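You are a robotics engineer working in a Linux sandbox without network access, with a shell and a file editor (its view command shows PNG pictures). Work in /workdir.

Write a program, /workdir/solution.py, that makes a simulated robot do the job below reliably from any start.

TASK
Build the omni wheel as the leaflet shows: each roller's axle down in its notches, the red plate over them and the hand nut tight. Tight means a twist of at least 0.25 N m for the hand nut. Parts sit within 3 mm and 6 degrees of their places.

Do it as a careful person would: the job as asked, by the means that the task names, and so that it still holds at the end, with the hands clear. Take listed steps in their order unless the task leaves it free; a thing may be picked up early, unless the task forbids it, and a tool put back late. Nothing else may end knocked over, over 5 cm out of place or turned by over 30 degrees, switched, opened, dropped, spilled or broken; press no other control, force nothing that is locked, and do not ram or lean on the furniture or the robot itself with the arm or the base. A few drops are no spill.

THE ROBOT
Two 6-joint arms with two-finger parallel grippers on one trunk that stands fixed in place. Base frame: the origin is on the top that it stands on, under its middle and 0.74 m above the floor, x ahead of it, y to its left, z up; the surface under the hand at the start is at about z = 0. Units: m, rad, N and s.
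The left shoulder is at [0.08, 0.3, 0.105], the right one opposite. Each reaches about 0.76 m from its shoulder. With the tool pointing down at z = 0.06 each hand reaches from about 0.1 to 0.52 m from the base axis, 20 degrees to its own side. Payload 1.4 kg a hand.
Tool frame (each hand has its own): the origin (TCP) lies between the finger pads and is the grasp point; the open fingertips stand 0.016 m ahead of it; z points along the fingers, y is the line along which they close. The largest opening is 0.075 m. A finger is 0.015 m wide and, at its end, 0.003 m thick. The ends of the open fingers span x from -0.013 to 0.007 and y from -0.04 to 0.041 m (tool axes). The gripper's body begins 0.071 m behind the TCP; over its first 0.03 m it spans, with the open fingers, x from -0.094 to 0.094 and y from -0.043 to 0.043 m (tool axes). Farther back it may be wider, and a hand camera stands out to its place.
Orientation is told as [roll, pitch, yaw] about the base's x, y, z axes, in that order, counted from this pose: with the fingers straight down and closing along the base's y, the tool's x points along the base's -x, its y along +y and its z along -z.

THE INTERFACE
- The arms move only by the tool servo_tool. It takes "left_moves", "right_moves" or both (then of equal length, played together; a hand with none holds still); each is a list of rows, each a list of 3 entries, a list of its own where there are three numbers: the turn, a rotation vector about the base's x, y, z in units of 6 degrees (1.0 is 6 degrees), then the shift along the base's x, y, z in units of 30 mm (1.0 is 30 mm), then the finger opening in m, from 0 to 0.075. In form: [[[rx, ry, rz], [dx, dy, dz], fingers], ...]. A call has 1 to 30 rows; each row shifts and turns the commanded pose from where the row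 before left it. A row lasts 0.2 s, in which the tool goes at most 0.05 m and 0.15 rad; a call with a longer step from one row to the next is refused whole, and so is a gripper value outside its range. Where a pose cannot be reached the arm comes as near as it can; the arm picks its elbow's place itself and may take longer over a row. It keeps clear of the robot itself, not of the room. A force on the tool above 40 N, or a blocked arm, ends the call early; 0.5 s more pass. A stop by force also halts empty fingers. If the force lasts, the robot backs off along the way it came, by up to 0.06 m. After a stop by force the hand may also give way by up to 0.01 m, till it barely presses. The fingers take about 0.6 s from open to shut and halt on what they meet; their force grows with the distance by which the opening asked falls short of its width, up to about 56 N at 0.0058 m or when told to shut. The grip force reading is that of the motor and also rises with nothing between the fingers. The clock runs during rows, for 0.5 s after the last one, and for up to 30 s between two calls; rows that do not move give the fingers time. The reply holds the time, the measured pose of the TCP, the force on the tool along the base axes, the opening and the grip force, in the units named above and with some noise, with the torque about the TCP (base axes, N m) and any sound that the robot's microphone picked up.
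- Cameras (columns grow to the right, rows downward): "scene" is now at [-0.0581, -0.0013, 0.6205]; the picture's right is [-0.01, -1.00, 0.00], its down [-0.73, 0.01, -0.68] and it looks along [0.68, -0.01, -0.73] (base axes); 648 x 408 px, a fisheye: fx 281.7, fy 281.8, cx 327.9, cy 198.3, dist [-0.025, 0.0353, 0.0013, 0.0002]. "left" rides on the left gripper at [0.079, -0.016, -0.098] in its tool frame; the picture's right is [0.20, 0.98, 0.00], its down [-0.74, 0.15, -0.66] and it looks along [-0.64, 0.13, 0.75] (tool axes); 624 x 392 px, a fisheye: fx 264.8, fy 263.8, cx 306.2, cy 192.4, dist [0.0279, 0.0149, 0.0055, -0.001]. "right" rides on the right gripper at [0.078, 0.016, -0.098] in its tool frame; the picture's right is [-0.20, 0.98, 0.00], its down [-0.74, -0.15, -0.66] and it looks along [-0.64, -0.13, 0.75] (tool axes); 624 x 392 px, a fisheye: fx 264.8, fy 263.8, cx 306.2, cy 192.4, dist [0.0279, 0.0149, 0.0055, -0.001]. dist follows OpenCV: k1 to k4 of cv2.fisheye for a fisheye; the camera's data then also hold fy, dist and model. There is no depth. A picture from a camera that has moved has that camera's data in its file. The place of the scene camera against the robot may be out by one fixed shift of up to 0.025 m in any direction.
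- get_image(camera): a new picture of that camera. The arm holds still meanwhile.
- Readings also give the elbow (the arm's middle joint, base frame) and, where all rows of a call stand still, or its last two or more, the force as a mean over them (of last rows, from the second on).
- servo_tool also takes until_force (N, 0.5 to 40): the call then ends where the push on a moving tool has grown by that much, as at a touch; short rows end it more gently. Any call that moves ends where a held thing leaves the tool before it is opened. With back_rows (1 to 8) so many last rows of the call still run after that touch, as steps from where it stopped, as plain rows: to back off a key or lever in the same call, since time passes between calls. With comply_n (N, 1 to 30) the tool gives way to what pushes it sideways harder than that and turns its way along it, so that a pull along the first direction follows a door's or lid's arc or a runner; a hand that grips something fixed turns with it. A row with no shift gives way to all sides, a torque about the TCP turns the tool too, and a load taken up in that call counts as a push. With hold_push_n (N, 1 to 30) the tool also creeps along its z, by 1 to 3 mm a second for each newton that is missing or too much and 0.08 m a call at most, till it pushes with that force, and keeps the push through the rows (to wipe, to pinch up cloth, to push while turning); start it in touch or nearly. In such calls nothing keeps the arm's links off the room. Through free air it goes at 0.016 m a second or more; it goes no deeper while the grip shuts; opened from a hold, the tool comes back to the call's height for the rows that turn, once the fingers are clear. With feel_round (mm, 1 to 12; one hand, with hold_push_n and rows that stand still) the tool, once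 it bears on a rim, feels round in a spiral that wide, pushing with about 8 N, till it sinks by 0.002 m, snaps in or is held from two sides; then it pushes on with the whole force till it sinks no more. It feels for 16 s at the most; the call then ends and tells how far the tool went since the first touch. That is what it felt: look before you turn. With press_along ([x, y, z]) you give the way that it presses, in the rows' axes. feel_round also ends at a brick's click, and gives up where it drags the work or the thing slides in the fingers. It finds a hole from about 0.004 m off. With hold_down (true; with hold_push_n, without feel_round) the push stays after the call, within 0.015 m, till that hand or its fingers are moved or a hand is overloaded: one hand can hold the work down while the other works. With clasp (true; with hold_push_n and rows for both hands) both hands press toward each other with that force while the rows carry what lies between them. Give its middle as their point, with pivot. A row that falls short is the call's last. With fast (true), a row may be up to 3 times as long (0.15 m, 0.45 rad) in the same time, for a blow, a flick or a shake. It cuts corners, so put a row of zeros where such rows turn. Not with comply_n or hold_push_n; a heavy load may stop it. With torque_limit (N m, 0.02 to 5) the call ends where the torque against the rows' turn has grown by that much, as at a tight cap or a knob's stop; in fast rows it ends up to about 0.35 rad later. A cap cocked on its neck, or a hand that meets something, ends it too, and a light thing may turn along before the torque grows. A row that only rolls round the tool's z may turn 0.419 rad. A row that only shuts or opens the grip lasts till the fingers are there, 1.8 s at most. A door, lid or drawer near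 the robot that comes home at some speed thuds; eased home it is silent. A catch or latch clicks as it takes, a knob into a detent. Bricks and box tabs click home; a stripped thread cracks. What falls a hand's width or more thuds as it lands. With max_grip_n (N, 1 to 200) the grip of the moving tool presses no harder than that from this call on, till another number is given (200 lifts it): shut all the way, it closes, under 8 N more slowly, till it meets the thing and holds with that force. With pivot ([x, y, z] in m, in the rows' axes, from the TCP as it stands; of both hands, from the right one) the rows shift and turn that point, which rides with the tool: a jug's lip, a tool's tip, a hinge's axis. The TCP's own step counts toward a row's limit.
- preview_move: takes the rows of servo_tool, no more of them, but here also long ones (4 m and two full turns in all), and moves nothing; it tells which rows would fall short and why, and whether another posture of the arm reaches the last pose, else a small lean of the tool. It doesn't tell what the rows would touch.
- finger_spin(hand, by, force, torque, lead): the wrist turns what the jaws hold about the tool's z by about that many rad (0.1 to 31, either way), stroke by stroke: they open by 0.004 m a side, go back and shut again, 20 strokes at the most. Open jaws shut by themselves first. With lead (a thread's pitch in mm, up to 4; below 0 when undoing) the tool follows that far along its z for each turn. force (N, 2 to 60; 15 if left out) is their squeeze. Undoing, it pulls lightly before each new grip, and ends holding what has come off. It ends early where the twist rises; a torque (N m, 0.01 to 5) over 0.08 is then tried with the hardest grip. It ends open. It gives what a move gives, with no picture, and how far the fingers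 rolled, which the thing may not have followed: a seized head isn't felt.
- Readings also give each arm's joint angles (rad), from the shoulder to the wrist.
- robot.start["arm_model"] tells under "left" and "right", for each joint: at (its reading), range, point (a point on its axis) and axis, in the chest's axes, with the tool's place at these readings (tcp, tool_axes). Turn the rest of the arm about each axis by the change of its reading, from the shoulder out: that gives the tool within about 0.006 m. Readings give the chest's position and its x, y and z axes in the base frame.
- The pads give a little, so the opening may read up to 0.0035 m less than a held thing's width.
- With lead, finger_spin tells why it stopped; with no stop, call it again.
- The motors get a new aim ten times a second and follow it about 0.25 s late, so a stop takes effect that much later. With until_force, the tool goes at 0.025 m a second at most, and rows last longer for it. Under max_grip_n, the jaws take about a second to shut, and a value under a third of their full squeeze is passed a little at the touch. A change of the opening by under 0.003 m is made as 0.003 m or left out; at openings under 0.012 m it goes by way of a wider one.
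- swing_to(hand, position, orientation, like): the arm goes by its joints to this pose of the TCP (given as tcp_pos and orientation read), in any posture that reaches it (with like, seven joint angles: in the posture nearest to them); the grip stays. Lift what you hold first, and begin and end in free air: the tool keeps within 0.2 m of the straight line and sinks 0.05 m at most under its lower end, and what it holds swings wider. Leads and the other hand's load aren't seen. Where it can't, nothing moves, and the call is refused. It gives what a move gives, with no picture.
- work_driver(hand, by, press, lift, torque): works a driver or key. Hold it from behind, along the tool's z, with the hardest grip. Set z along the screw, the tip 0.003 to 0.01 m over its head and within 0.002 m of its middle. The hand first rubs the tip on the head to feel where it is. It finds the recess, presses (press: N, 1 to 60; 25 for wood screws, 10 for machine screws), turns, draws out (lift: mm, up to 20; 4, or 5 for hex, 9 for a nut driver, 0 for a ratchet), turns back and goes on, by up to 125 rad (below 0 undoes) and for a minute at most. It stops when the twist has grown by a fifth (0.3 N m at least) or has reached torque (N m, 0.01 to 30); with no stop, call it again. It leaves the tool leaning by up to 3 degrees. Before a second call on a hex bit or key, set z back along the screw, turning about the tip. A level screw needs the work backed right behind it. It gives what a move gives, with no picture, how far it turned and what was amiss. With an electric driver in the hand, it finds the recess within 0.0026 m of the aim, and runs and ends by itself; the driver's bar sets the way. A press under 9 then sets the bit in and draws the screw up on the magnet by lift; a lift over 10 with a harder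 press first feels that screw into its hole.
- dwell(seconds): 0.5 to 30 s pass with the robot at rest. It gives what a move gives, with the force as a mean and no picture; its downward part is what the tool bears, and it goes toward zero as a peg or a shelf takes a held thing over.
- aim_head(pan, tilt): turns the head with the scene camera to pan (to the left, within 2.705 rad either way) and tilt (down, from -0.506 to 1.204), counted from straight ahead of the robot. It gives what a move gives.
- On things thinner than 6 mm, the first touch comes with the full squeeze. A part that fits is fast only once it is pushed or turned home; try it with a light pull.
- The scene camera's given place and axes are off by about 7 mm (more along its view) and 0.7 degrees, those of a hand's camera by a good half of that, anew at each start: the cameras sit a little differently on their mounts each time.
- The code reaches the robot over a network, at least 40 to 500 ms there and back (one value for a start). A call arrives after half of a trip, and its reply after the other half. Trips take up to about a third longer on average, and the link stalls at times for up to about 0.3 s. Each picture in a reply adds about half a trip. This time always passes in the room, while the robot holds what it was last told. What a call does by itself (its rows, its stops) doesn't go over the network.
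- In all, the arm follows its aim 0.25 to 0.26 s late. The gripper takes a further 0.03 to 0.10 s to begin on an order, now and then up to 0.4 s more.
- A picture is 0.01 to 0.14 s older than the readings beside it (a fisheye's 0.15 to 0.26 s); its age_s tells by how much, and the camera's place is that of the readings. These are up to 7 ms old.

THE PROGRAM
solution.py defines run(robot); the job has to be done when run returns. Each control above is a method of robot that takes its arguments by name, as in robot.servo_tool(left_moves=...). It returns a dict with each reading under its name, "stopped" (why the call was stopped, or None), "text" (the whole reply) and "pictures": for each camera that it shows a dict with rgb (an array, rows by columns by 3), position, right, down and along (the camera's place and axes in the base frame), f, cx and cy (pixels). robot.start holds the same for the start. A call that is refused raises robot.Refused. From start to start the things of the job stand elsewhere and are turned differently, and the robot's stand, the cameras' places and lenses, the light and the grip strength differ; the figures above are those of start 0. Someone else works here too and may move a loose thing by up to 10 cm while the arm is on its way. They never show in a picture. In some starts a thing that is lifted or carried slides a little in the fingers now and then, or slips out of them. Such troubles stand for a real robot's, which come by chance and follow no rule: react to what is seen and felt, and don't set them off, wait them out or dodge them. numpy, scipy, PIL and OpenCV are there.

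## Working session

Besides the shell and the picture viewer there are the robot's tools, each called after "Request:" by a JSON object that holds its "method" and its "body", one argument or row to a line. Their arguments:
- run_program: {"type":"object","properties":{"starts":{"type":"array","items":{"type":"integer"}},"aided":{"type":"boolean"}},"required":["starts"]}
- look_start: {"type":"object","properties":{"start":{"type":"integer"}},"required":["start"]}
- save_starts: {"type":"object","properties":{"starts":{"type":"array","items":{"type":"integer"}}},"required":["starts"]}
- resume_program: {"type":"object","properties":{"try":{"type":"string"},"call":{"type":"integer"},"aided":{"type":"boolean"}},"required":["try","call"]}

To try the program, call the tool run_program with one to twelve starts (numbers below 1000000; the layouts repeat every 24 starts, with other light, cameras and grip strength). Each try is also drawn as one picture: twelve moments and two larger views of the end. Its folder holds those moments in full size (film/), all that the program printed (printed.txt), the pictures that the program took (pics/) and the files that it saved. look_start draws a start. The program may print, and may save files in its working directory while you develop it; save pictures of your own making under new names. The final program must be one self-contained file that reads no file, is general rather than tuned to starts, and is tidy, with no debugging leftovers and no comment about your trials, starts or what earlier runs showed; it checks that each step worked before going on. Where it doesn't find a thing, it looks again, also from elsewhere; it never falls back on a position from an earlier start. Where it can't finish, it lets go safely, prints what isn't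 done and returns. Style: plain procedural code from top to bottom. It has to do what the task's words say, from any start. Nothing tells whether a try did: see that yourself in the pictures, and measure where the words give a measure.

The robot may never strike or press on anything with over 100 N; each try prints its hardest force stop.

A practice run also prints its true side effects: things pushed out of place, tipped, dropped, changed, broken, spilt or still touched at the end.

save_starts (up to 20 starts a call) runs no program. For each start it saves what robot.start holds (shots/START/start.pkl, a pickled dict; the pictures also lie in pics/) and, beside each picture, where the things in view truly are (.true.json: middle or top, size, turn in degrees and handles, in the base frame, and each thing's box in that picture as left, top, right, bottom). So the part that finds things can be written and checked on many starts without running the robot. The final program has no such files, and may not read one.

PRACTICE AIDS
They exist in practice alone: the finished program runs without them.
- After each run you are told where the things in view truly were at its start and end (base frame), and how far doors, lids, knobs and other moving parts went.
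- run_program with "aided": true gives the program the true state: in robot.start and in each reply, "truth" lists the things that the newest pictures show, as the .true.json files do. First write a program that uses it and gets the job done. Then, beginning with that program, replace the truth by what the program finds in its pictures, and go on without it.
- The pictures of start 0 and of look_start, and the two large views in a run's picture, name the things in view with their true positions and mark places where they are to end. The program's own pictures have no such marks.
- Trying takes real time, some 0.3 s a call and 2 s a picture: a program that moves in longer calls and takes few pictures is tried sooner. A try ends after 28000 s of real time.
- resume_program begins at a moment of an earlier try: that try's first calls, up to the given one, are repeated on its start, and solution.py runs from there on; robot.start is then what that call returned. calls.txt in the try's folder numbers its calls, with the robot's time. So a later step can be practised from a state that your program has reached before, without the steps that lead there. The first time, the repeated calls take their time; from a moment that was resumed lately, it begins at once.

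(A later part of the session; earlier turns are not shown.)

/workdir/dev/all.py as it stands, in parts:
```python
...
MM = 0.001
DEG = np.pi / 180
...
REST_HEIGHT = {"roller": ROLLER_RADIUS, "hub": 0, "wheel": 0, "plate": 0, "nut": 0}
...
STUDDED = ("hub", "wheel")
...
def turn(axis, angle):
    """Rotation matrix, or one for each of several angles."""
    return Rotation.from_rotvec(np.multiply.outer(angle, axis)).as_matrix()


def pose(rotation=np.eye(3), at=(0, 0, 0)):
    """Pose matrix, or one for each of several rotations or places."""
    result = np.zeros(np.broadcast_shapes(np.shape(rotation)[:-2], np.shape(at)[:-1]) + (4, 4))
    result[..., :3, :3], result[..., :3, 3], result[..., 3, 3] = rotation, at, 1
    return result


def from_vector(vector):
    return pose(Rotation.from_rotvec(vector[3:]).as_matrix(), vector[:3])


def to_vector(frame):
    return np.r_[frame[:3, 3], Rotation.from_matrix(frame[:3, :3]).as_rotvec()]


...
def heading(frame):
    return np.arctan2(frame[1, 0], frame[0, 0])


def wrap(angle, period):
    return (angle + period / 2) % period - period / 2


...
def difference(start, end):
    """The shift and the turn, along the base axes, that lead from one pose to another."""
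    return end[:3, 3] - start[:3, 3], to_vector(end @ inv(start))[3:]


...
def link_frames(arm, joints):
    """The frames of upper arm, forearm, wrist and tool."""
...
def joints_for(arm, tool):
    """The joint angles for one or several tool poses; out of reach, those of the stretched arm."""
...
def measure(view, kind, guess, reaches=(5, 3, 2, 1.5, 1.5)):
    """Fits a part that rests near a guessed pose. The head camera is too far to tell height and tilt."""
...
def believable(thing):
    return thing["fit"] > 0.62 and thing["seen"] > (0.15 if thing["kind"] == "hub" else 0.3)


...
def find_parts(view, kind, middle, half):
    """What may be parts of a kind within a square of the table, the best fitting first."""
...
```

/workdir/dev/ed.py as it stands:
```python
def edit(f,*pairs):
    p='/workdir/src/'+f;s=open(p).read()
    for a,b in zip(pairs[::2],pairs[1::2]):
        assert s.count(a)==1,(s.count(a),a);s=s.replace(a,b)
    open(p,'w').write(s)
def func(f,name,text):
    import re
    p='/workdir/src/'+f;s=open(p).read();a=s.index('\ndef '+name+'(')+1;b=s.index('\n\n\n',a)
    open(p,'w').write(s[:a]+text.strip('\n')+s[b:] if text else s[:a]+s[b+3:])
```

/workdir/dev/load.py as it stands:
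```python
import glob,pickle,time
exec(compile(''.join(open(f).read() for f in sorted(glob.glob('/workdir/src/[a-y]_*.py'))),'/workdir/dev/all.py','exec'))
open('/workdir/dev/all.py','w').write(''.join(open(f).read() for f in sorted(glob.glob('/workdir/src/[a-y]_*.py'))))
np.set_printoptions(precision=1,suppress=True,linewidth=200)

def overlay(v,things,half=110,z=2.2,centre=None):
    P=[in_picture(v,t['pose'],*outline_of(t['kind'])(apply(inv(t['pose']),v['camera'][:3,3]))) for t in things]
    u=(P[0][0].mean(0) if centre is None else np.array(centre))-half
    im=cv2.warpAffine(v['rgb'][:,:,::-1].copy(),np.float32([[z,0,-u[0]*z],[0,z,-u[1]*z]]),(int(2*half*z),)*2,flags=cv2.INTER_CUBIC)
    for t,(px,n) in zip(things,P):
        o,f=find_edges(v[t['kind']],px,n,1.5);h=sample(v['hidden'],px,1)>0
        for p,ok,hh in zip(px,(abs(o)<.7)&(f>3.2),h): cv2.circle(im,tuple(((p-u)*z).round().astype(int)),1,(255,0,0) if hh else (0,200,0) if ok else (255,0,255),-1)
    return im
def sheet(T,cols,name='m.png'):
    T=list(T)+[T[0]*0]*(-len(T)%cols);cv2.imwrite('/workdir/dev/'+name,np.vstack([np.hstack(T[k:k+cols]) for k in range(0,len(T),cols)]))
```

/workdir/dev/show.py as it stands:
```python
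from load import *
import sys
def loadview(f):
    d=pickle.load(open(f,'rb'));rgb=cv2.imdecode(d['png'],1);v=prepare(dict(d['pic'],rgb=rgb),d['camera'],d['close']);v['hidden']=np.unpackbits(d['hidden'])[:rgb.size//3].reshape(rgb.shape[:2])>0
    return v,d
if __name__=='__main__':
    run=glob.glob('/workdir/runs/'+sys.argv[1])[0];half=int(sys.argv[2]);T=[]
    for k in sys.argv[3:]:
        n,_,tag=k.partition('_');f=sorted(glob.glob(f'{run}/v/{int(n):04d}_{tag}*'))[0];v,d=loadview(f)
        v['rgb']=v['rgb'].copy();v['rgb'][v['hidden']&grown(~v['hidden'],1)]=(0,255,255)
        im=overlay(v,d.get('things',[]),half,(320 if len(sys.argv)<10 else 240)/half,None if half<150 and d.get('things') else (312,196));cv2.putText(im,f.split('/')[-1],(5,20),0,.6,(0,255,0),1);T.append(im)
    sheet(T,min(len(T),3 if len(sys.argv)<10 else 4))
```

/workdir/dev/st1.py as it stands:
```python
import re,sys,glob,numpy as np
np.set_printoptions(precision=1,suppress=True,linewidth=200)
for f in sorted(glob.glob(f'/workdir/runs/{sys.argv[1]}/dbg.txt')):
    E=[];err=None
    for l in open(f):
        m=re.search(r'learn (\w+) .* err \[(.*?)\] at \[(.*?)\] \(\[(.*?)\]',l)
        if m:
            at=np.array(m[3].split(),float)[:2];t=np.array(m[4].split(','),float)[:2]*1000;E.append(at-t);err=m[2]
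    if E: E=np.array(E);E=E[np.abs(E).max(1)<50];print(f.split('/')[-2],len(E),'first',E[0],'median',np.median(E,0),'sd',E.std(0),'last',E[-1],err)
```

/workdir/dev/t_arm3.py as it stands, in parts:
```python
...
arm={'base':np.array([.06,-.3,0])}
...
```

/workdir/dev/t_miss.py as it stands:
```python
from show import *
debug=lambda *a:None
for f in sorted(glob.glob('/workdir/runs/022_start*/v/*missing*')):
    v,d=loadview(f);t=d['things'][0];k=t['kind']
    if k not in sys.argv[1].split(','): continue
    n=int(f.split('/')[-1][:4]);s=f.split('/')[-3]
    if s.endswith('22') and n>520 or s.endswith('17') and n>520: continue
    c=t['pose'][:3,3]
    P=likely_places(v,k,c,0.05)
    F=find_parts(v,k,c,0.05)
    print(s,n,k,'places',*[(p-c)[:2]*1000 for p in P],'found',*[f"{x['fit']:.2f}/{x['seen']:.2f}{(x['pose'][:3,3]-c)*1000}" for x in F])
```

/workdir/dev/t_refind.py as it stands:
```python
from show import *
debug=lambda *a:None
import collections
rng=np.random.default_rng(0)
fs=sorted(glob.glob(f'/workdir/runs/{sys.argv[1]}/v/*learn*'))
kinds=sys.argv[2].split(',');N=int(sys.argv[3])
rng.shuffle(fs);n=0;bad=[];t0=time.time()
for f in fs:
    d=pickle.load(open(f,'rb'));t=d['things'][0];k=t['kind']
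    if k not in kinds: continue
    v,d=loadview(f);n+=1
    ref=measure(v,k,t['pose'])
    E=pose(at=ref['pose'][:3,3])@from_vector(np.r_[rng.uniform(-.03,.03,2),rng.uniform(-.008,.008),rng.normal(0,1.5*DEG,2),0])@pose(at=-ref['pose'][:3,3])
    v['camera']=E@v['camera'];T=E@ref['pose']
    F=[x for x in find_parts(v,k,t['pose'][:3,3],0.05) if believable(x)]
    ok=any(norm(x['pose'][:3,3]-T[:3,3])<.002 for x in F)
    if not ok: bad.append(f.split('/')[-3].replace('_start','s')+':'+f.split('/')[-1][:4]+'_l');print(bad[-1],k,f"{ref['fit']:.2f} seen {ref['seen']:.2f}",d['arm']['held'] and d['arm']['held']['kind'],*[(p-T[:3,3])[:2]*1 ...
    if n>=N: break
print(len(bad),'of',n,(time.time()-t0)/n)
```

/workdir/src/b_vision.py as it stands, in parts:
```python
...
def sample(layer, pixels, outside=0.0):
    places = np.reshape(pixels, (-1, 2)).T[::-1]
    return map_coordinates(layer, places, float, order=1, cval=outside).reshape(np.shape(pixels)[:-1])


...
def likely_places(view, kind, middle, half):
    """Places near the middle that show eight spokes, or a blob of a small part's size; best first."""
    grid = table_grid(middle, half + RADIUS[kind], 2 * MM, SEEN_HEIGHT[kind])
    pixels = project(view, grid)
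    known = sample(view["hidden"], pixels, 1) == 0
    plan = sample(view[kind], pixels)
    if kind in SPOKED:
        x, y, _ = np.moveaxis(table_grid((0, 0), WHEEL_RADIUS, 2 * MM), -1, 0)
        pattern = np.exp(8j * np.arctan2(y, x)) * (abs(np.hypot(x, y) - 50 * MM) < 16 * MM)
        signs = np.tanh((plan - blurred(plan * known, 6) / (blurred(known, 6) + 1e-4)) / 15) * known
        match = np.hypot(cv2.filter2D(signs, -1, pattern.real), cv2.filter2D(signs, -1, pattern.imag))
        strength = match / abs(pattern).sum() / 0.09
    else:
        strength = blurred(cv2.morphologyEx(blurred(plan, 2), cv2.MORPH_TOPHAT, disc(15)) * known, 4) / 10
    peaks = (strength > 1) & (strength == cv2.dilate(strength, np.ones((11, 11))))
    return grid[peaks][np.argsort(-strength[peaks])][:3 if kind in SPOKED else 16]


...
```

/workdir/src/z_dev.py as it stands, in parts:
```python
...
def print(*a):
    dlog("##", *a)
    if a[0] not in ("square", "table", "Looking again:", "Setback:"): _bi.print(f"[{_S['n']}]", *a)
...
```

```bash
cd /workdir/dev; cp -r ../src ../src_v2; python - <<'E'
from ed import *
edit('b_vision.py','    plan = sample(view[kind], pixels)\n','    plan = sample(view[kind] * ~(view["yellow"] & (kind == "hub")), pixels)\n')
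E
python t_refind.py '022*' hub 80 | tail -25
```

```text
022s7:0085_l hub 0.81 seen 0.82 roller [21.9 86.7] [ 51.9 138.7] [ 85.9 124.7] []
022s5:0355_l hub 0.96 seen 0.24 plate [-39.  98.] [-37.  70.] [51. 98.] []
2 of 80 0.3953629106283188
```

```bash
cd /workdir/dev; python t_miss.py hub | cut -c1-170 | awk 'NR%3==1'; for k in wheel plate nut roller; do python t_refind.py '0[12]*' $k 50 | tail -8|cut -c1-150; done
```

```text
022_start0 274 hub places [-12.   4.] [-66. -76.] [-116.   -2.] found 1.00/0.75[-13.9   3.8  -9.4]
022_start0 295 hub places [6. 4.] [-64. -62.] [-48. -78.] found 1.00/0.81[ 6.8  5.2 -3.6]
022_start0 332 hub places [-10.  -4.] [ 24. -24.] [  -2. -116.] found 0.99/0.28[-9.9 -1.6  0.5]
022_start0 350 hub places [-8. -2.] [ 10. -14.] [  14. -102.] found 1.00/0.28[-9.  -1.5  1.5]
022_start0 370 hub places [-8. -2.] [ 10. -14.] [   0. -116.] found 1.00/0.27[-9.3 -1.5  1.9]
022_start0 388 hub places [-8. -2.] [ 10. -14.] [   0. -116.] found 1.00/0.27[-9.2 -1.5  1.8]
022_start0 408 hub places [-8. -2.] [ 10. -14.] [   0. -116.] found 1.00/0.28[-9.1 -1.7  1.5]
022_start0 426 hub places [-8. -4.] [ 10. -16.] [92.  2.] found 0.99/0.26[-9.6 -1.6  2.1]
022_start0 446 hub places [-10.  -4.] [ 24. -24.] [  -2. -116.] found 1.00/0.27[-9.9 -1.3  0.5]
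022_start17 365 hub places [-12. -22.] [ -56. -116.] [   2. -116.] found 0.99/0.78[-13.2 -22.1  -2. ]
022_start17 386 hub places [-10. -26.] [  42. -116.] [ -32. -116.] found 1.00/0.72[-12.4 -25.5   1.2]
022_start17 407 hub places [-12. -26.] [  40. -116.] [ -34. -116.] found 1.00/0.72[-13.  -24.2   1. ]
022_start17 426 hub places [-12. -26.] [ -56. -116.] [  40. -116.] found 1.00/0.79[-12.8 -24.5  -0.9]
022_start17 442 hub places [-12. -24.] [ -56. -116.] [   2. -116.] found 1.00/0.78[-13.  -23.1  -2.5]
022_start17 464 hub places [-12. -24.] [ -56. -116.] [   0. -116.] found 1.00/0.77[-13.4 -22.9  -0.9]
022_start17 485 hub places [-14. -24.] [ -56. -116.] [   2. -116.] found 1.00/0.79[-13.4 -23.   -2.6]
022_start17 507 hub places [-12. -24.] [ -56. -116.] [   2. -116.] found 1.00/0.78[-13.4 -23.1  -1.1]
022_start22 478 hub places [-24.  10.] [-32.  32.] [-116.   48.] found 0.99/0.67[-23.5   9.4   1.5]
022_start22 498 hub places [ 28. -74.] [-20.  12.] [  8. -72.] found 1.00/0.31[-23.5  13.5   0.1]
022_start22 517 hub places [ 28. -74.] [-20.  14.] [  8. -72.] found 1.00/0.30[-23.5  13.7  -0. ]
0 of 50 0.33974576473236084
0 of 50 1.0171717119216919
0 of 16 0.4649933725595474
022s22:0165_l roller 0.65 seen 1.00 None [80.5 24.8] []
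1 of 50 0.1017032241821289
```

```bash
cd /workdir/dev; python st1.py '022*'; cat t_rep.py; grep 'learn hub' ../runs/022_start17/dbg.txt | awk 'NR%3==1' | sed 's/  */ /g' | cut -c1-175
```

```text
022_start0 100 first [ 6.1 -4.7] median [ 6.1 -4.6] sd [4.8 3.9] last [-0.3 -4.1]  1.2 -2.1  1.7 -0.6 -1.6  0. 
022_start11 85 first [1.8 0.3] median [0.3 0.1] sd [1.4 1.6] last [ 2.2 -2.9]  0.1 -1.8  0.6 -2.1  0.7 -0.7
022_start17 100 first [-11.5 -15.5] median [ -7.2 -19.8] sd [4.6 7.4] last [ -9.7 -27. ] -1.  -3.6  1.2  4.6  2.7  0.6
022_start2 86 first [-2.2  2.1] median [ 0.2 -0.3] sd [3.1 1.9] last [-2.3  1.1]  0.3 -0.1 -0.1  5.6 -0.   3.8
022_start22 120 first [-3.2 -4.2] median [ 0.3 -7.4] sd [6.  4.1] last [ -7.1 -10.9]  2.  -1.3  0.6  0.7  5.  -1.2
022_start5 98 first [-2.1  5.8] median [0.5 1.4] sd [1.9 4.7] last [5.  0.1]  0.1 -0.6  2.3 -1.3 -3.   4.1
022_start7 88 first [4.5 3.3] median [4.6 2.6] sd [2.4 2.5] last [8.3 1.1]  0.1  0.3  1.2 -2.2 -2.4  0.9
import load
from load import *
import sys
def go(show):
  A=[]
  for f in sorted(glob.glob('rep_0*.pkl')):
    D=pickle.load(open(f,'rb'))
    d=pickle.load(open('../shots/%s/start.pkl'%f.split('start')[1][:-4],'rb'));T0=pose(Rotation.from_euler('xyz',d['right_orientation']).as_matrix()@DOWN,d['right_tcp_pos'])
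    b=np.array([.06,-.3,0]);arm={'base':b,'stated':{'base':b},'home':T0,'errors':np.zeros(6),'covariance':np.diag([.01]*3+[.045]*3+[0]*6)**2,'landmark':pose(),'last read':np.zeros(6)}
    kin=None;out=[];S=[];last=None
    for x in D:
        arm['read'],arm['mount']=x['read'],x['mount'];cam=tool_of(arm)@arm['mount'];m=dict(x['m'],pose=cam@x['inc']);c=np.array(x['true']['centre'])
        if not x['held']:
            v={'camera':cam};learn(arm,v,m,pose(at=c+[.002,-.002,0]));last=x
        elif m['kind']=='roller':
            ray=unit(x['inc'][:3,3])
            if last['m']['kind']=='roller':
                kin=(c[2]-cam[2,3])/(cam[:3,:3]@ray)[2];out.append([norm(c-b),kin,[],[],ray])
            elif out:
                cam=inv(last['inc']);true=(c[2]-cam[2,3])/(cam[:3,:3]@ray)[2]
                if norm(ray-out[-1][4])<.008 and c[2]<.045: out[-1][2].append(true);out[-1][3].append(norm(x['inc'][:3,3])*.991-true)
    o=np.array([[r*100,(k-np.mean(t))/MM,np.mean(s)/MM,np.mean(t)/MM] for r,k,t,s,_ in out if t])
    if show: print(f,'\n r',o[:,0],'\n kin',o[:,1],'\n size',o[:,2],'\n depth',o[:,3])
    A.append(o)
  A=np.vstack(A);print(load.RAY,load.DRIFT,'mean',A.mean(0),'sd',A.std(0),np.polyfit(A[:,0],A[:,1],1)*10)
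load.debug=lambda *a:0
for load.RAY,load.DRIFT in [(.012,.006),(.05,.006),(.15,.006),(.05,.003),(.15,.003)]: go(0)
go(1)
[13] learn hub fit 1.00 seen 0.90 sur 4203 miss [ 5.2 2.4 4.2 -1.3 -3.4 -0. ] err [-0.4 -2. 0.2 3.7 2.8 1.1] at [ 303.5 -233.5 0.5 0. -0. 0.8] ([0.315, -0.218, 0.026], -135.0,
[22] learn hub fit 1.00 seen 0.92 sur 4 miss [-2. 1. -1.7 -0.9 0.4 -0.1] err [-0.9 -1.7 -0.5 4.1 3.8 1.6] at [ 304.2 -228.8 0.7 0.1 -0. 0.7] ([0.315, -0.218, 0.026], -135.0, 0
[40] learn hub fit 0.99 seen 0.87 sur 2 miss [ 0. -0.2 0.6 -0.1 -0.3 -0.1] err [-0.7 -2.9 -0.1 4.9 2.9 2. ] at [ 304.2 -237.6 0.7 -0. -0.1 1.3] ([0.315, -0.218, 0.026], -135.0
[60] learn hub fit 1.00 seen 0.86 sur 4356 miss [ 4.2 2.9 2.5 0.4 -0.9 0. ] err [-0.8 -3.9 1.1 4.7 2.7 2.2] at [ 303.4 -244.9 0.4 0. -0.1 1.5] ([0.315, -0.219, 0.026], -135.0,
[66] learn hub fit 0.97 seen 0.79 sur 1 miss [ 1. 0.3 0.1 0.1 -0.1 -0.2] err [-0.6 -4.2 1.4 5. 2.8 2. ] at [ 303. -247.9 0.6 0. -0.1 1.3] ([0.315, -0.219, 0.026], -135.0, 0)
[89] learn hub fit 1.00 seen 0.50 sur 7 miss [ 2.1 -1.3 -2.8 0.3 -0.4 -0.1] err [-1. -3.6 1.6 4.5 2.7 2.4] at [ 308.8 -249.6 0.2 0. -0. 1.2] ([0.315, -0.219, 0.026], -135.0, 0
[96] learn hub fit 0.98 seen 0.73 sur 15 miss [ 1.1 0.3 1.9 0.3 -0.5 -0.1] err [-0.8 -2.8 -0.5 4.6 3.2 0.4] at [ 306.7 -234.5 0.6 0. -0.1 -0.9] ([0.315, -0.219, 0.026], -135.0
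[102] learn hub fit 0.98 seen 0.71 sur 4 miss [ 1.1 1.6 0.6 -0. -0.3 0.1] err [-0.8 -2.9 -0.8 5.4 3.2 0.3] at [ 306.9 -234.9 1.1 0. -0.2 -0.9] ([0.315, -0.219, 0.026], -135.0,
[122] learn hub fit 0.98 seen 0.63 sur 1 miss [ 0.6 1.6 -0.4 0. 0. 0. ] err [-1.3 -1.9 0.2 4.3 2.7 0.7] at [ 305.8 -237.8 -0. 0. -0. -6.7] ([0.311, -0.215, 0.026], -141.0, 0)
[128] learn hub fit 0.96 seen 0.61 sur 2 miss [ 0.1 0.9 -0.5 0.1 0.2 -0.1] err [-1.3 -1.9 0.6 3.9 2.6 0.7] at [ 306.1 -237.6 -0. 0. -0. -6.7] ([0.311, -0.215, 0.026], -141.0, 
[163] learn hub fit 0.98 seen 0.64 sur 2 miss [-0. 2.2 0.1 0.2 -0. 0.3] err [-0.8 -3.2 1.1 4.6 2.9 1. ] at [ 299.9 -241.9 0.3 0. -0. -5.9] ([0.311, -0.215, 0.026], -141.0, 0)
[171] learn hub fit 0.99 seen 0.74 sur 4 miss [-2.3 -2.5 0.9 -0. 0.1 0.1] err [-0.9 -3.6 1.7 4.1 2.9 1.1] at [ 299.3 -244.1 0.4 0. -0. -5.9] ([0.311, -0.215, 0.026], -141.0, 0
[189] learn hub fit 0.96 seen 0.79 sur 1 miss [ 1.2 0.1 -0.5 0. 0. -0. ] err [-1.2 -3.4 2. 3.5 3.5 0.9] at [ 298.7 -235.7 -0.2 0. 0. -6.1] ([0.311, -0.216, 0.026], -141.0, 0)
[220] learn hub fit 1.00 seen 0.84 sur 13 miss [-6.5 4.9 -1.1 -1. 0.4 0. ] err [-2.3 -3.1 1.7 3.5 3.3 2.7] at [ 300.4 -240.4 0.1 0. 0. 0.3] ([0.307, -0.219, 0.026], -135.0, 0)
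[245] learn hub fit 1.00 seen 0.80 sur 7 miss [-0.5 5.2 -4.2 -0.8 0.3 -0.1] err [-2. -2.1 0.7 3.1 3.8 1. ] at [ 316. -236.1 0.5 0.1 -0.1 17.9] ([0.319, -0.223, 0.026], -161.0,
[263] learn hub fit 0.98 seen 0.62 sur 6 miss [-0.2 0.7 1.2 -0. -0.4 0.1] err [-1.6 -3.4 0.4 4.8 3.1 0.9] at [ 314.3 -245.7 0.9 0. -0.1 17.9] ([0.319, -0.223, 0.026], -161.0, 
[277] learn hub fit 0.99 seen 0.70 sur 10 miss [-0.1 3.4 -2.2 -0.4 0.1 0.2] err [-1.9 -2.9 0.1 4.7 3.4 0.3] at [ 314.6 -241.5 1.3 0. -0.2 17.3] ([0.319, -0.223, 0.026], -161.0
[296] learn hub fit 0.98 seen 0.74 sur 7 miss [ 1.2 -0. 1.1 -0.4 -0.4 0.1] err [-1.5 -2.9 -0.2 5.1 2.8 0.4] at [ 314.2 -243.6 0.7 -0. -0.1 17.8] ([0.319, -0.223, 0.026], -161.
[304] learn hub fit 1.00 seen 0.80 sur 6 miss [-2.8 -0.7 1.4 -0.1 0.1 0. ] err [-1.5 -3.1 0.2 4.8 2.7 0.5] at [ 313.6 -245.4 1. -0.1 -0.1 17.7] ([0.319, -0.223, 0.026], -161.0
[348] learn hub fit 1.00 seen 0.78 sur 3557 miss [ 0.2 5.7 4.3 -0. 0.7 0. ] err [-1.1 -2.9 0.2 4.9 2.7 0.8] at [ 310.9 -246. 0.3 0. -0. 18.7] ([0.319, -0.223, 0.026], -161.0, 
[356] learn hub fit 1.00 seen 0.78 sur 6 miss [-2.2 -1.2 1.4 0. -0. 0. ] err [-1. -3.6 1.2 4.6 2.7 0.6] at [ 309.3 -250. 0.6 0. -0. 18.5] ([0.319, -0.223, 0.026], -161.0, 0)
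```

```bash
cd /workdir/dev; cat t_arm3.py | head -40; cat > mk_obs.py <<'E'
from show import *
debug=lambda *a:None
for run in sorted(glob.glob('/workdir/runs/'+sys.argv[1])):
    O=[]
    for f in sorted(glob.glob(run+'/v/*learn*')+glob.glob(run+'/v/*missing*')[:12]):
        v,d=loadview(f);t=d['things'][0];k=t['kind'];arm=d['arm']
        if 'missing' in f:
            F=[x for x in find_parts(v,k,t['pose'][:3,3],.05) if believable(x)]
            if not F: continue
            m=F[0]
        else: m=measure(v,k,t['pose'])
        if not believable(m): continue
        c=[x for x in d['truth'] if x['name'].endswith('hub' if k=='wheel' else k)]
        if not c: continue
        tr=min(c,key=lambda x:norm(x['centre']-m['pose'][:3,3]))
        O.append(dict(n=int(f.split('/')[-1][:4]),kind=k,inc=inv(v['camera'])@m['pose'],cov=m['covariance'],true=tr,read=arm['read'],mount=arm['mount'],smount=arm['stated mount'],home=arm['home'],name=arm['name'],held=arm['held'] and arm['held']['kind'],est=m['pose'],missing='missing' in f))
    pickle.dump(O,open('obs_'+run.split('/')[-1]+'.pkl','wb'));print(run,len(O))
E
python mk_obs.py '022*'
```

```text
from load import *
from scipy.optimize import least_squares
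arm={'base':np.array([.06,-.3,0])}
for f in sorted(glob.glob('rep_0*.pkl')):
    A=pickle.load(open(f,'rb'));D=[x for x in A if not x['held'] and x['m']['seen']>.5 and x['true']['centre'][2]<.03]
    K=np.array([x['m']['kind'] in SPOKED for x in D]);Q=joints_for(arm,np.array([x['read'] for x in D]));P=np.array([[*x['true']['centre'][:2],REST_HEIGHT[x['m']['kind']]] for x in D])
    print(f)
    for key in ('inc0','inc'):
        M=np.array([x['mount']@x[key] for x in D]);F=link_frames(arm,Q);r=lambda T:norm(T[:,:2,3]-arm['base'][:2],axis=1)
        com=F[3]@pose(at=[-.03,0,-.1]);lev=np.c_[0*K,r(com)-r(F[0])-.3,r(com)-r(F[1])-.25,r(com)-r(F[2]),0*K,0*K]
        def model(p): return pose(at=p[6:9])@link_frames(arm,Q+p[:6]+lev*np.r_[0,p[9:12],0,0])[-1]@M
        def res(x):
            T=model(x);return np.r_[((T[:,:3,3]-P)/MM).ravel(),(T[K][:,:2,2]/DEG*3).ravel(),np.array(x)*np.array([100]*3+[20]*3+[50]*3+[20]*3)]
        x=least_squares(res,np.zeros(12),loss='soft_l1').x
        T=model(x);s=np.array([1/DEG]*6+[1000]*3+[1/DEG]*3)
        print('  rms',np.sqrt(((T[K,:3,3]-P[K])**2).mean(0))/MM,np.sqrt((T[K][:,:2,2]**2).mean(0))/DEG*10,'roller z',np.percentile((T[~K,2,3]-P[~K,2]),[0,20,50,80,100])/MM,'sag',(x*s)[9:])
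/workdir/runs/022_start0 133
/workdir/runs/022_start11 103
/workdir/runs/022_start17 111
/workdir/runs/022_start2 108
/workdir/runs/022_start22 132
/workdir/runs/022_start5 119
/workdir/runs/022_start7 135
```

```bash
cd /workdir/dev; cat > t_obs.py <<'E'
from load import *
import sys
arm={'base':np.array([.06,-.3,0])}
for s in sys.argv[1:]:
    O=[x for x in pickle.load(open(f'obs_022_start{s}.pkl','rb')) if x['kind'] in STUDDED and x['name']=='right']
    print(s,'mount',to_vector(O[0]['mount']@inv(O[0]['smount']))*np.r_[[1000]*3,[1/DEG]*3]);last=np.zeros(6)
    for x in O:
        q=joints_for(arm,x['read'])
        if norm(q-last)<.5: continue
        last=q
        yaw=x['true']['yaw']*DEG;yaw+=round((heading(x['est'])-yaw)/(45*DEG))*45*DEG
        H=pose(turn(Z,yaw),[*x['true']['centre'][:2],0]);T=H@inv(x['inc'])@inv(x['mount'])
        sh,sp=difference(x['read'],T)
        print(x['n'],(q/DEG).round(),'dTCP',sh/MM,'tool',sh@T[:3,:3]/MM,'rot',sp/DEG,'dq',(joints_for(arm,T)-q)/DEG)
E
python t_obs.py 17 22 | sed 's/  */ /g'
```

```text
17 mount [-1.7 -1.8 -1.5 0.2 -0.1 -0.1]
13 [ 30. 11. 9. -20. 0. 45.] dTCP [-0.4 -3.8 -3.9] tool [ 3.8 -0.9 3.9] rot [ 1.3 3.4 -0.1] dq [-2. 1.8 -1.2 1.8 2.7 1.9]
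16 [-13. -1. 26. -23. 12. -77.] dTCP [1.2 3.7 2.8] tool [ 4.3 1.1 -1.7] rot [ 4.2 0.4 -0.1] dq [-1.4 1.5 -0.7 1. 3.9 1.6]
19 [ 39. -6. 27. -22. -3. 95.] dTCP [-2.5 -3.9 -6.7] tool [0.9 4.5 6.8] rot [ 0.4 3.4 -0. ] dq [-2. 1.4 -0.2 1.2 2.5 2. ]
22 [-13. -11. 35. -26. 12. -92.] dTCP [0.9 4.3 1.8] tool [ 4.7 -0.2 -0.6] rot [4.1 0.4 0.1] dq [-1.5 1.6 -0.4 0.7 3.9 1.6]
36 [ 14. 14. 11. -24. -4. 30.] dTCP [-0.5 -0.9 -2.9] tool [ 0.9 -0.3 2.9] rot [ 2.6 2.7 -0.2] dq [-1.7 1.7 -1.6 1.8 3.1 1.6]
60 [ 24. 13. 11. -26. -5. 66.] dTCP [-1.1 -4.3 -6. ] tool [4.1 1. 6.1] rot [ 1.7 3.4 -0.1] dq [-2. 1.8 -1.3 1.9 2.8 1.9]
84 [ 36. 12. 12. -28. -4. 98.] dTCP [-1.5 -6.1 -7.2] tool [3.2 5.4 7.3] rot [0.6 3.5 0.2] dq [-2. 1.3 -0.6 1.7 2.5 2.1]
92 [-18. 1. 23. -22. 11. -72.] dTCP [2.2 4.3 3. ] tool [ 4.9 2.3 -1.7] rot [4.1 0.1 0.1] dq [-1.1 1.6 -0.9 1.1 3.7 1.5]
94 [ 19. 15. 10. -25. -2. -65.] dTCP [-1.3 -4.5 0.4] tool [-2.3 -4.1 -0.4] rot [2.5 2.9 0.1] dq [-2.2 1.3 -1.1 1.8 3.2 2.4]
120 [ 36. -7. 31. -24. -4. 47.] dTCP [-2. -3.1 -4.4] tool [3.1 1.7 4.5] rot [0.7 3.8 0.1] dq [-2.2 1.9 -0.8 1.5 2.7 2.3]
161 [ 33. 7. 19. -26. -3. 5.] dTCP [-1.2 -3.7 -2.6] tool [ 3.1 -2.2 2.7] rot [1. 3.6 0.2] dq [-2. 1.8 -1.1 1.8 2.7 2.2]
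185 [ 4. 4. 20. -24. -2. -11.] dTCP [-1.6 1.6 -0.4] tool [1.8 1.4 0.4] rot [ 3.3 2.2 -0. ] dq [-1.6 1.5 -1.1 1.6 3.4 1.7]
211 [ 40. 1. 19. -22. -3. 65.] dTCP [-1.7 -5.1 -5.9] tool [4.4 2.9 6. ] rot [0.2 3.7 0.3] dq [-2. 1.6 -0.6 1.7 2.5 2.3]
220 [ 7. 5. 15. -22. -3. -68.] dTCP [-2.1 -0.8 0.3] tool [ 0.3 -2.3 -0.3] rot [3.3 2.3 0.3] dq [-2.1 1.4 -1. 1.5 3.6 2.3]
223 [ 54. 1. 23. -21. -17. 64.] dTCP [-0.9 -8.1 -8.1] tool [4.3 4.8 9.5] rot [-0.7 3.7 -0.2] dq [-2.3 0.9 0.4 0.7 2.4 2.4]
242 [ 31. 18. 1. -20. -4. 28.] dTCP [-1.4 -5.4 -3.8] tool [ 5.2 -1.5 3.9] rot [1.1 3.6 0.1] dq [-1.9 1.6 -1.2 2.1 2.7 2. ]
245 [-14. -9. 32. -25. 11. -91.] dTCP [0.2 3.7 1.9] tool [ 4. -0.8 -0.9] rot [4.1 0.4 0.2] dq [-1.6 1.4 -0.4 0.8 3.9 1.9]
259 [ 21. 16. 9. -25. -3. -47.] dTCP [-2.3 -3.1 -0.4] tool [ 0.7 -3.8 0.5] rot [2.2 3. 0.5] dq [-1.8 1.4 -1. 1.7 3. 2.3]
280 [ 51. 3. 22. -22. -17. 70.] dTCP [-1.2 -8.1 -8.2] tool [3.8 5.3 9.6] rot [-0.5 3.7 -0.3] dq [-2.2 0.9 0.3 0.9 2.4 2.2]
294 [ 16. 16. 8. -25. -2. 48.] dTCP [-1.1 -1.1 -3.4] tool [1.5 0.4 3.4] rot [2.2 2.9 0.3] dq [-1.5 1.8 -1.7 2.1 2.8 1.8]
312 [ 11. 15. 4. -22. -3. -25.] dTCP [-1.1 -3. -0.8] tool [ 0.3 -3.2 0.8] rot [2.8 2.8 0.1] dq [-2. 1.8 -1.7 2.1 3.3 2. ]
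315 [ 53. -6. 30. -24. -18. 82.] dTCP [-0.7 -8. -9.2] tool [ 2.4 6.1 10.4] rot [-1.2 3.8 -0.1] dq [-2.4 1.4 0.2 1. 2.2 2.4]
348 [ 26. 9. 16. -31. -5. 83.] dTCP [-1.8 -4. -6.8] tool [3. 3.3 6.8] rot [1.3 3.4 0.2] dq [-1.9 1.6 -1. 1.8 2.8 1.9]
371 [ 6. 8. 12. -22. -2. -66.] dTCP [-1.8 -1.5 0.4] tool [-0.4 -2.4 -0.4] rot [3.2 2.2 0.1] dq [-2. 1.3 -1. 1.5 3.4 2.1]
386 [ 15. 18. -0. -20. -3. -29.] dTCP [-1.7 -2.3 -0.7] tool [ 1. -2.7 0.7] rot [2.6 2.9 0.4] dq [-1.8 1.7 -1.6 2.1 3.3 2.1]
414 [ 6. 8. 12. -22. -3. -66.] dTCP [-1.6 -1.4 0.4] tool [-0.4 -2.1 -0.4] rot [3.2 2.2 0.2] dq [-2. 1.4 -1.1 1.5 3.4 2.1]
457 [ 15. 18. 0. -20. -3. -29.] dTCP [-1.5 -2.6 -0.4] tool [ 0.8 -2.9 0.4] rot [2.7 3. 0.4] dq [-1.9 1.7 -1.7 2.1 3.4 2.2]
485 [ 6. 8. 12. -22. -3. -66.] dTCP [-1.6 -1.7 0.3] tool [-0.6 -2.2 -0.3] rot [3.4 2.2 0.1] dq [-2.2 1.4 -1.1 1.5 3.6 2.3]
564 [ 15. 18. 0. -20. -3. -29.] dTCP [-1.1 -4.1 -0.4] tool [ 0. -4.2 0.4] rot [2.7 2.9 0.2] dq [-2.1 1.7 -1.6 2.1 3.4 2.2]
22 mount [-7.8 -2.6 -5.6 0.2 -0.2 0.1]
12 [ 28. 10. 10. -20. -0. -43.] dTCP [-2. 1.4 0.6] tool [ 2.3 0.9 -0.4] rot [ 4.5 1.9 -0.9] dq [-2.3 -0.5 1.2 -0.9 4.9 1.3]
15 [ 74. 0. 25. -21. -19. 75.] dTCP [ -8.1 -7.1 -13.1] tool [-6.6 10. 12. ] rot [ 0.4 4.5 -1.5] dq [-1.4 -0.4 2. -0.7 4.5 0.2]
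18 [ 26. -7. 27. -20. -6. -101.] dTCP [-3.9 2.9 0.6] tool [ 3.7 -3.1 -0.7] rot [ 4.5 1.3 -0.7] dq [-2.3 -1.2 1.6 -1.1 4.6 1.6]
21 [ 75. -9. 33. -23. -20. 89.] dTCP [ -8.4 -6.8 -12.9] tool [-9.2 8.7 11.1] rot [ 0.3 4.5 -1.1] dq [-1.3 -0.5 1.8 -0.4 4.4 0.2]
35 [ 59. -1. 27. -26. -6. 29.] dTCP [-9.2 -1.4 -6.5] tool [1.6 9.2 6.5] rot [ 1.8 4.4 -0.6] dq [-1.5 -0.3 1.4 -0.3 4.7 0.9]
55 [ 50. -11. 35. -23. -4. 81.] dTCP [-9. -0.9 -7.6] tool [-5.1 7.2 7.7] rot [ 2.4 3.5 -0.9] dq [-1.6 -0.7 1.5 -0.4 4.2 0.8]
81 [ 49. 13. 11. -24. -4. 84.] dTCP [-8.4 -2.3 -8. ] tool [-4. 7.7 8.1] rot [ 2.5 3.4 -0.7] dq [-1.3 -0.9 2.2 -0.9 4.2 0.7]
106 [ 26. -1. 25. -25. -5. -29.] dTCP [-4. 2.8 -1.4] tool [4.1 2.6 1.4] rot [ 4.4 1.8 -0.8] dq [-2.2 -0.7 1.2 -0.8 4.8 1.4]
128 [ 48. 9. 15. -30. -9. -50.] dTCP [-5.8 -1.8 -2.3] tool [ 6. -2.1 1.5] rot [ 3.2 3.6 -0.3] dq [-2.1 -0.9 1.9 -1. 5. 1.3]
150 [ 56. 1. 24. -35. -9. -13.] dTCP [-7.5 -2.4 -5. ] tool [7.8 3.4 3.6] rot [ 2.2 4.2 -0.1] dq [-1.9 -0.6 1.6 -0.5 4.9 1.1]
195 [ 41. 12. 13. -28. -7. 46.] dTCP [-7.6 -0.1 -7.3] tool [0.7 8. 6.8] rot [ 3.1 3.3 -0.5] dq [-1.5 -0.6 1.6 -0.6 4.5 0.8]
235 [ 45. 8. 30. -50. -14. 44.] dTCP [-6. -2. -8.1] tool [2.4 7.7 6.3] rot [2.6 3.4 0.1] dq [-1.8 -0.4 1.3 -0.5 4.6 1.1]
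268 [ 31. 12. 13. -23. -6. 11.] dTCP [-4.4 1.7 -4.1] tool [2. 4.2 4.2] rot [ 4. 2.3 -1.2] dq [-1.9 -0.4 1.1 -0.7 4.6 0.9]
280 [ 57. 9. 11. -21. -5. 48.] dTCP [-7. -2.6 -8. ] tool [0.8 7.5 8. ] rot [ 2.1 4.1 -0.9] dq [-1.7 -0.5 1.8 -0.7 4.6 0.8]
283 [ 10. -6. 30. -23. 10. -84.] dTCP [0.3 3.5 4.6] tool [ 4.3 1.2 -3.6] rot [ 4.7 -0.2 -0.8] dq [-2.2 -0.8 1. -0.9 4.6 1.5]
331 [ 74. 0. 24. -21. -19. 77.] dTCP [ -7.6 -7. -12.8] tool [-6.3 9.7 11.7] rot [ 0.7 4.6 -1.4] dq [-1.5 -0.6 2. -0.8 4.5 0.4]
351 [ 9. -5. 29. -22. 10. -83.] dTCP [0.7 3.5 4.6] tool [ 4.2 1.7 -3.6] rot [ 4.9 -0.3 -0.9] dq [-2.3 -0.7 1. -1. 4.8 1.5]
374 [ 73. 0. 24. -21. -19. 77.] dTCP [ -7.6 -7. -13.1] tool [-6.2 9.7 12.1] rot [ 0.9 4.7 -1.4] dq [-1.6 -0.7 2.1 -0.9 4.7 0.6]
416 [ 26. 3. 18. -21. -6. -70.] dTCP [-2.8 2.1 0.3] tool [ 3.5 -0.4 -0.4] rot [ 4.6 1.6 -0.9] dq [-2.3 -0.8 1.4 -1.1 4.9 1.4]
419 [ 74. 0. 24. -20. -19. 76.] dTCP [ -8. -7.1 -13.2] tool [-6.7 10. 12. ] rot [ 0.7 4.6 -1.3] dq [-1.4 -0.7 2.2 -0.9 4.5 0.4]
468 [ 31. 9. 16. -29. -5. 12.] dTCP [-5.1 2. -4.3] tool [2.7 5. 4.1] rot [ 3.9 2.5 -0.1] dq [-1.7 -0.4 1.2 -0.7 4.8 1.3]
560 [ 24. 9. 12. -20. -5. -55.] dTCP [-3.4 2. 0.3] tool [ 3.9 -0.1 -0.3] rot [ 4.3 1.2 -0.9] dq [-1.9 -1. 1.6 -1.1 4.5 1. ]
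```

```bash
cd /workdir/dev; cat > t_arm4.py <<'E'
from load import *
from scipy.optimize import least_squares
arm={'base':np.array([.06,-.3,0])}
for f in sorted(glob.glob('obs_022*.pkl')):
    D=[x for x in pickle.load(open(f,'rb')) if x['name']=='right' and x['true']['centre'][2]<.03 and x['true']['tilt']<3]
    K=np.array([x['kind'] in STUDDED for x in D]);Q=joints_for(arm,np.array([x['read'] for x in D]));P=np.array([[*x['true']['centre'][:2],REST_HEIGHT[x['kind']]] for x in D])
    I=np.array([x['inc'] for x in D]);Y_=np.array([x['true']['yaw'] for x in D])*DEG;M0=D[0]['mount'];H=joints_for(arm,D[0]['home'])
    F=link_frames(arm,Q);r=lambda T:norm(T[:,:2,3]-arm['base'][:2],axis=1)
    com=F[3]@pose(at=[-.03,0,-.1]);lev=np.c_[0*K,r(com)-r(F[0])-.3,r(com)-r(F[1])-.25,r(com)-r(F[2]),0*K,0*K]
    print(f,len(D),K.sum())
    for name,w in [('joints',[1e5,1e5,1e5,1e5]),('+shift',[30,1e5,1e5,1e5]),('+mount',[1e5,300,100,1e5]),('+both',[30,300,100,1e5]),('+all',[30,300,100,20])]:
        def model(p): return pose(at=p[6:9])@link_frames(arm,Q+p[:6]+lev*np.r_[0,p[15:18],0,0])[-1]@from_vector(p[9:15])@M0@I
        def res(x):
            T=model(x);return np.r_[((T[:,:3,3]-P)/MM).ravel(),(T[K][:,:2,2]/DEG*3).ravel(),wrap(np.arctan2(T[K,1,0],T[K,0,0])-Y_[K],45*DEG)/DEG,np.array(x)*np.array([10]*6+[w[0]]*3+[w[1]]*3+[w[2]]*3+[w[3]]*3)]
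        o=least_squares(res,np.zeros(18),loss='soft_l1');x=o.x
        T=model(x);s=np.array([1/DEG]*6+[1000]*6+[1/DEG]*6)
        he=link_frames(arm,H+x[:6])[-1][:3,3]+x[6:9]-D[0]['home'][:3,3]
        print(f'  {name:7} cost {o.cost:.0f} rms',np.sqrt(((T[:,:3,3]-P)**2).mean(0))/MM,'q',(x*s)[:6],'b',(x*s)[6:9],'m',(x*s)[9:15],'sag',(x*s)[15:],'home',he/MM)
E
python t_arm4.py | sed 's/  */ /g'
```

```text
obs_022_start0.pkl 121 97
 joints cost 349 rms [1. 1.3 1.6] q [ 0.6 0.2 0.7 -1.2 -0.9 -0.3] b [-0. 0. 0.] m [ 0. 0. -0. -0. 0. -0.] sag [0. 0. 0.] home [ 2.3 1. -4.9]
 +shift cost 334 rms [0.9 1.2 1.7] q [ 0.4 0.1 1.2 -1.6 -0.9 -0.2] b [-0.6 1.4 1.7] m [ 0. 0. -0. -0. 0. -0.] sag [0. 0. 0.] home [ 1.5 1.1 -4.7]
 +mount cost 282 rms [1.2 1.1 1.6] q [ 0.7 0.5 1. -1.8 -1.1 -0.4] b [-0. 0. -0.] m [ 1.1 -0.3 -2.5 -0.4 0.2 0. ] sag [0. 0. 0.] home [ 3.6 1.4 -8. ]
 +both cost 262 rms [1.1 0.9 1.7] q [ 0.3 0.3 1. -1.6 -1.2 -0.2] b [-1.5 1.5 -3.2] m [ 0.9 -0.1 -4.9 -0.4 0.2 0. ] sag [0. 0. 0.] home [ 1.3 0.2 -9.9]
 +all cost 247 rms [1.1 0.8 1.6] q [ 0.4 0.1 1.1 -1.4 -1.2 -0.2] b [-1.2 2. -2.8] m [ 0.7 -0.1 -3.4 -0.4 0.2 0. ] sag [ 1.7 -0.2 2.2] home [ 0.5 0.8 -8.1]
obs_022_start11.pkl 96 72
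 joints cost 581 rms [3.2 3. 3.6] q [ 0.1 -2.4 2.9 -3.4 0.5 0.1] b [-0. -0. 0.] m [-0. 0. -0. -0. -0. -0.] sag [0. 0. 0.] home [ 2.3 1.8 -0.1]
 +shift cost 155 rms [1. 1. 1.1] q [ 0. 0.1 0.7 -3.7 0.5 0.2] b [-11.5 -1.9 3.6] m [-0. 0. -0. -0. 0. -0.] sag [0. 0. 0.] home [ 1.5 -0.5 -2.2]
 +mount cost 491 rms [3.3 3.1 2.5] q [ 0.2 -1.8 4.9 -6.1 0.3 0.1] b [-0. -0. 0.] m [ -1.1 -0.2 -11.7 -0.4 0.1 0. ] sag [ 0. 0. -0.] home [ 5.7 1.9 -12.6]
 +both cost 112 rms [0.6 0.9 1.2] q [ 0.1 -0. 0.7 -3.7 0.3 0.2] b [-11.5 -1.7 -0.6] m [-0.3 -0.5 -3.7 -0.3 0.1 0. ] sag [0. 0. 0.] home [ 1.2 -0.3 -5.8]
 +all cost 100 rms [0.5 0.8 1.2] q [ 0.1 -0.3 0.5 -3.3 0.3 0.2] b [-11.3 -1.6 0.4] m [-0.4 -0.5 -0.8 -0.3 0.2 0. ] sag [0.6 0.8 3.2] home [ 0.3 -0.2 -2.5]
obs_022_start17.pkl 85 73
 joints cost 267 rms [1. 2.9 1.3] q [-2. 1.5 -1.2 1.8 3.2 1.9] b [ 0. -0. -0.] m [ 0. 0. 0. -0. 0. -0.] sag [-0. -0. 0.] home [-4.4 0.3 -5.1]
 +shift cost 105 rms [0.5 0.9 0.7] q [-0.9 -0.2 0.6 1.8 3.2 1.1] b [10. -3.7 -1.3] m [-0. -0. 0. -0. 0. 0.] sag [0. 0. 0.] home [ 8.8 6.8 -4. ]
 +mount cost 221 rms [1.2 2.6 1.2] q [-2. 1. -1.9 2.7 3. 1.8] b [ 0. -0. 0.] m [-0.3 0.1 5.2 -0.3 0.4 -0. ] sag [-0. -0. 0.] home [-5.1 1.5 0.7]
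 +both cost 75 rms [0.5 0.7 0.8] q [-0.7 -0.4 0.9 1.5 3. 1. ] b [ 9.8 -3.8 1.5] m [-0.9 -0.3 2.4 -0.2 0.4 -0. ] sag [0. 0. 0.] home [ 8.7 7. -1.2]
 +all cost 70 rms [0.5 0.7 0.7] q [-0.7 -0.6 1.1 1.5 3.1 1. ] b [10.5 -3.7 0.6] m [-1. -0.4 1.9 -0.2 0.4 -0. ] sag [1.6 0.5 4. ] home [ 9.1 7.9 -1.6]
obs_022_start2.pkl 104 79
 joints cost 1344 rms [4.6 7.9 6.5] q [-0.9 4.3 -2.8 3.1 -0. 4.2] b [ 0. 0. -0.] m [ 0. 0. 0. -0. 0. -0.] sag [-0. -0. -0.] home [ -1.2 -8.5 -11.4]
 +shift cost 342 rms [3.8 1.3 3.5] q [-0.1 -0.2 -0.2 5.5 0.1 3.3] b [21.4 2.8 -7.3] m [ 0. 0. -0. -0. 0. -0.] sag [0. 0. 0.] home [-0.7 -0.2 -0.1]
 +mount cost 1154 rms [5.2 6. 5.2] q [-1. 3.1 -7.6 9.1 -0.4 4.4] b [0. 0. 0.] m [ 2.4 2.5 26.4 -0.3 0.5 -0.1] sag [-0. -0. 0.] home [ -8.6 -10. 17.9]
 +both cost 277 rms [3.4 1.3 3.5] q [-0.2 -0.3 -0.1 5.4 -0.2 3.6] b [ 21.1 3.6 -12. ] m [ 0.2 0.9 -5.1 -0.4 0.1 -0. ] sag [0. 0. 0.] home [-1.2 -0.9 -5. ]
 +all cost 235 rms [3.3 1. 3. ] q [-0.2 -0.7 0.1 5.8 -0.2 3.6] b [ 22.7 4.3 -10.7] m [-0.3 1.1 -2.4 -0.4 0.2 -0.1] sag [2.7 0.3 6.9] home [-2. -0.3 -1.6]
obs_022_start22.pkl 107 86
 joints cost 454 rms [3.4 2.4 2.4] q [-2. -0.6 1.4 -0.6 4.7 0.6] b [ 0. -0. 0.] m [-0. 0. -0. -0. 0. -0.] sag [0. 0. 0.] home [-3.1 1.8 -2. ]
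 +shift cost 229 rms [1. 1.2 1.7] q [-0.8 0.4 1.4 -1.5 4.8 -0.1] b [ 1.8 -7.2 4.4] m [-0. 0. -0. -0. 0. -0.] sag [0. 0. 0.] home [ 2.8 2. -3.6]
 +mount cost 323 rms [2.8 2.1 2. ] q [-2.1 -0.2 2.7 -2.4 4.5 1.1] b [ 0. -0. -0.] m [-0.8 1.4 -7.1 -0.4 0.2 -0. ] sag [0. 0. 0.] home [ -0.5 0.3 -10.1]
 +both cost 165 rms [0.9 0.9 2. ] q [-1. -0.1 0.9 -0.7 4.6 0.3] b [ 1.7 -6.2 -5.1] m [-0.4 1.1 -5.3 -0.3 0.3 -0. ] sag [0. 0. 0.] home [ 1.3 1.1 -8.1]
 +all cost 131 rms [0.8 0.7 1.4] q [-0.9 -0.3 1. -0.6 4.6 0.3] b [ 2. -6. -2.8] m [-0.6 1. -2. -0.3 0.3 -0. ] sag [2.7 0.4 3.9] home [ 0.6 1.6 -4.7]
obs_022_start5.pkl 92 72
 joints cost 234 rms [2.7 1.5 1.3] q [ 1.8 -0.5 0.9 -0.9 -2.8 4.2] b [0. 0. 0.] m [ 0. -0. -0. -0. 0. 0.] sag [0. 0. 0.] home [ 0.3 -0.8 -0.8]
 +shift cost 126 rms [0.8 1. 1.4] q [ 0.8 -0.8 1.5 -1.2 -3. 4.7] b [1.4 6.1 1.4] m [-0. -0. -0. -0. 0. 0.] sag [0. 0. 0.] home [ 0.6 -1.4 -0.4]
 +mount cost 214 rms [2.6 1.7 1.1] q [ 1.9 -0.4 1.2 -1.3 -2.9 3.9] b [ 0. 0. -0.] m [ 0.1 -0.9 -2. -0.2 0.1 -0. ] sag [0. 0. 0.] home [ 1.1 -0.3 -3.1]
 +both cost 103 rms [0.6 0.9 1.3] q [ 0.9 -0.8 1.8 -1.4 -3. 4.6] b [ 1.9 6. -1. ] m [-0.2 -0.4 -3.5 -0.2 0.1 -0. ] sag [0. 0. 0.] home [ 1.1 -1.1 -3.8]
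 +all cost 74 rms [0.5 0.7 0.9] q [ 0.9 -1.2 2. -1.2 -3.1 4.5] b [3.1 6.2 0.8] m [-0.5 -0.3 -0.6 -0.2 0.1 -0. ] sag [2. 0.3 4.3] home [ 0.5 -0.9 -0.5]
obs_022_start7.pkl 128 108
 joints cost 425 rms [1.5 1.2 1.5] q [ 1.2 -1. 1.4 -1.5 -2.3 -0. ] b [-0. 0. -0.] m [-0. -0. -0. 0. -0. 0.] sag [0. 0. 0.] home [ 1.5 -0.7 1.5]
 +shift cost 355 rms [0.9 0.9 1.5] q [ 0.7 -0.9 0.6 -0.9 -2.3 0.2] b [-2. 2.7 -2.8] m [-0. -0. -0. -0. -0. 0.] sag [0. 0. 0.] home [-3.4 0.1 1.5]
 +mount cost 380 rms [1.5 1. 1.6] q [ 1.4 -1.1 1.6 -1.6 -2.4 -0.3] b [-0. 0. -0.] m [-0.8 -1.2 -0.8 -0.1 -0.1 0. ] sag [0. 0. 0.] home [1.9 0.1 0.9]
 +both cost 324 rms [0.7 0.6 1.6] q [ 0.8 -1.2 0.9 -0.8 -2.5 0. ] b [-1.1 3.1 -4.7] m [-0.8 -0.7 -1.8 -0.2 -0.1 0. ] sag [0. 0. 0.] home [-3.1 1.8 0.1]
 +all cost 288 rms [0.5 0.6 1.4] q [ 0.7 -1.5 1.2 -0.8 -2.4 0.1] b [-0.3 3.2 -4.8] m [-1.2 -0.9 -1.3 -0.2 0. 0. ] sag [3.4 0.6 5.5] home [-3.1 3.2 0.6]
```

```bash
cd /workdir/dev; cat > t_home.py <<'E'
from load import *
for s in range(24):
    d=pickle.load(open(f'../shots/{s}/start.pkl','rb'));print(s,np.array(d['right_tcp_pos'])*1000,np.array(d['right_orientation'])/DEG,np.array(d['left_tcp_pos'])*1000)
E
python t_home.py
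```

```text
0 [ 396.5 -296.8  121.8] [0.2 1.5 0. ] [397.2 297.1 116.6]
1 [ 188.5 -627.7  121.4] [-0.8  0.2 -0.2] [387.8 218.  118.8]
2 [ 398.2 -296.8  124.4] [ 0.2  0.6 -0.1] [305.5 296.8 178.3]
3 [ 398.4 -296.3  121.9] [0.3 1.1 0.1] [304.4 297.4 177.3]
4 [ 396.6 -296.6  122.1] [0.3 1.5 0. ] [387.5 221.4 125.4]
5 [ 396.9 -296.3  122.2] [ 0.3  1.5 -0.2] [386.8 220.6 125.2]
6 [ 397.3 -297.   121.8] [0.2 1.4 0.1] [304.  296.6 140.5]
7 [ 188.2 -627.6  121.3] [-0.9  0.3 -0.2] [297.2 244.9 142.5]
8 [ 398.  -296.3  121.7] [0.3 1.2 0. ] [396.4 296.5 116.9]
9 [ 398.5 -296.6  121.8] [ 0.3  1.1 -0.1] [304.1 296.6 137.2]
10 [ 398.4 -296.2  121.7] [0.3 1.2 0.1] [304.6 296.6 127.4]
11 [ 393.7 -296.4  125.3] [0.3 2.  0. ] [387.4 220.7 125.2]
12 [ 188.5 -627.   121.1] [-0.6  0.2 -0.1] [308.3 297.  181.1]
13 [ 396.6 -296.8  122.1] [ 0.3  1.5 -0.1] [397.4 296.6 123.2]
14 [ 396.4 -297.2  122.1] [0.3 1.5 0.9] [305.7 297.1 150.4]
15 [ 398.1 -296.7  121.6] [0.3 1.2 0. ] [387.2 221.2 130.4]
16 [ 190.1 -627.1  121.4] [-0.7  0.  -0.2] [386.7 220.8 125.8]
17 [ 188.3 -628.2  121.6] [-1.   0.3 -0.2] [387.7 220.7 125.4]
18 [ 397.  -296.6  122. ] [0.3 1.4 0.1] [385.1 221.5 148.2]
19 [ 396.1 -296.6  122.1] [0.3 1.6 0. ] [388. 221. 122.]
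20 [ 396.7 -296.5  122.1] [0.3 1.5 0. ] [387.4 220.7 125.3]
21 [ 398.1 -296.6  121.5] [ 0.2  1.2 -0.1] [395.9 296.7 116.6]
22 [ 396.8 -298.8  122.1] [-0.6  1.5  0.1] [397.8 296.1 121.7]
23 [ 397.1 -296.2  122. ] [0.5 1.4 0.1] [388.3 220.4 112. ]
```

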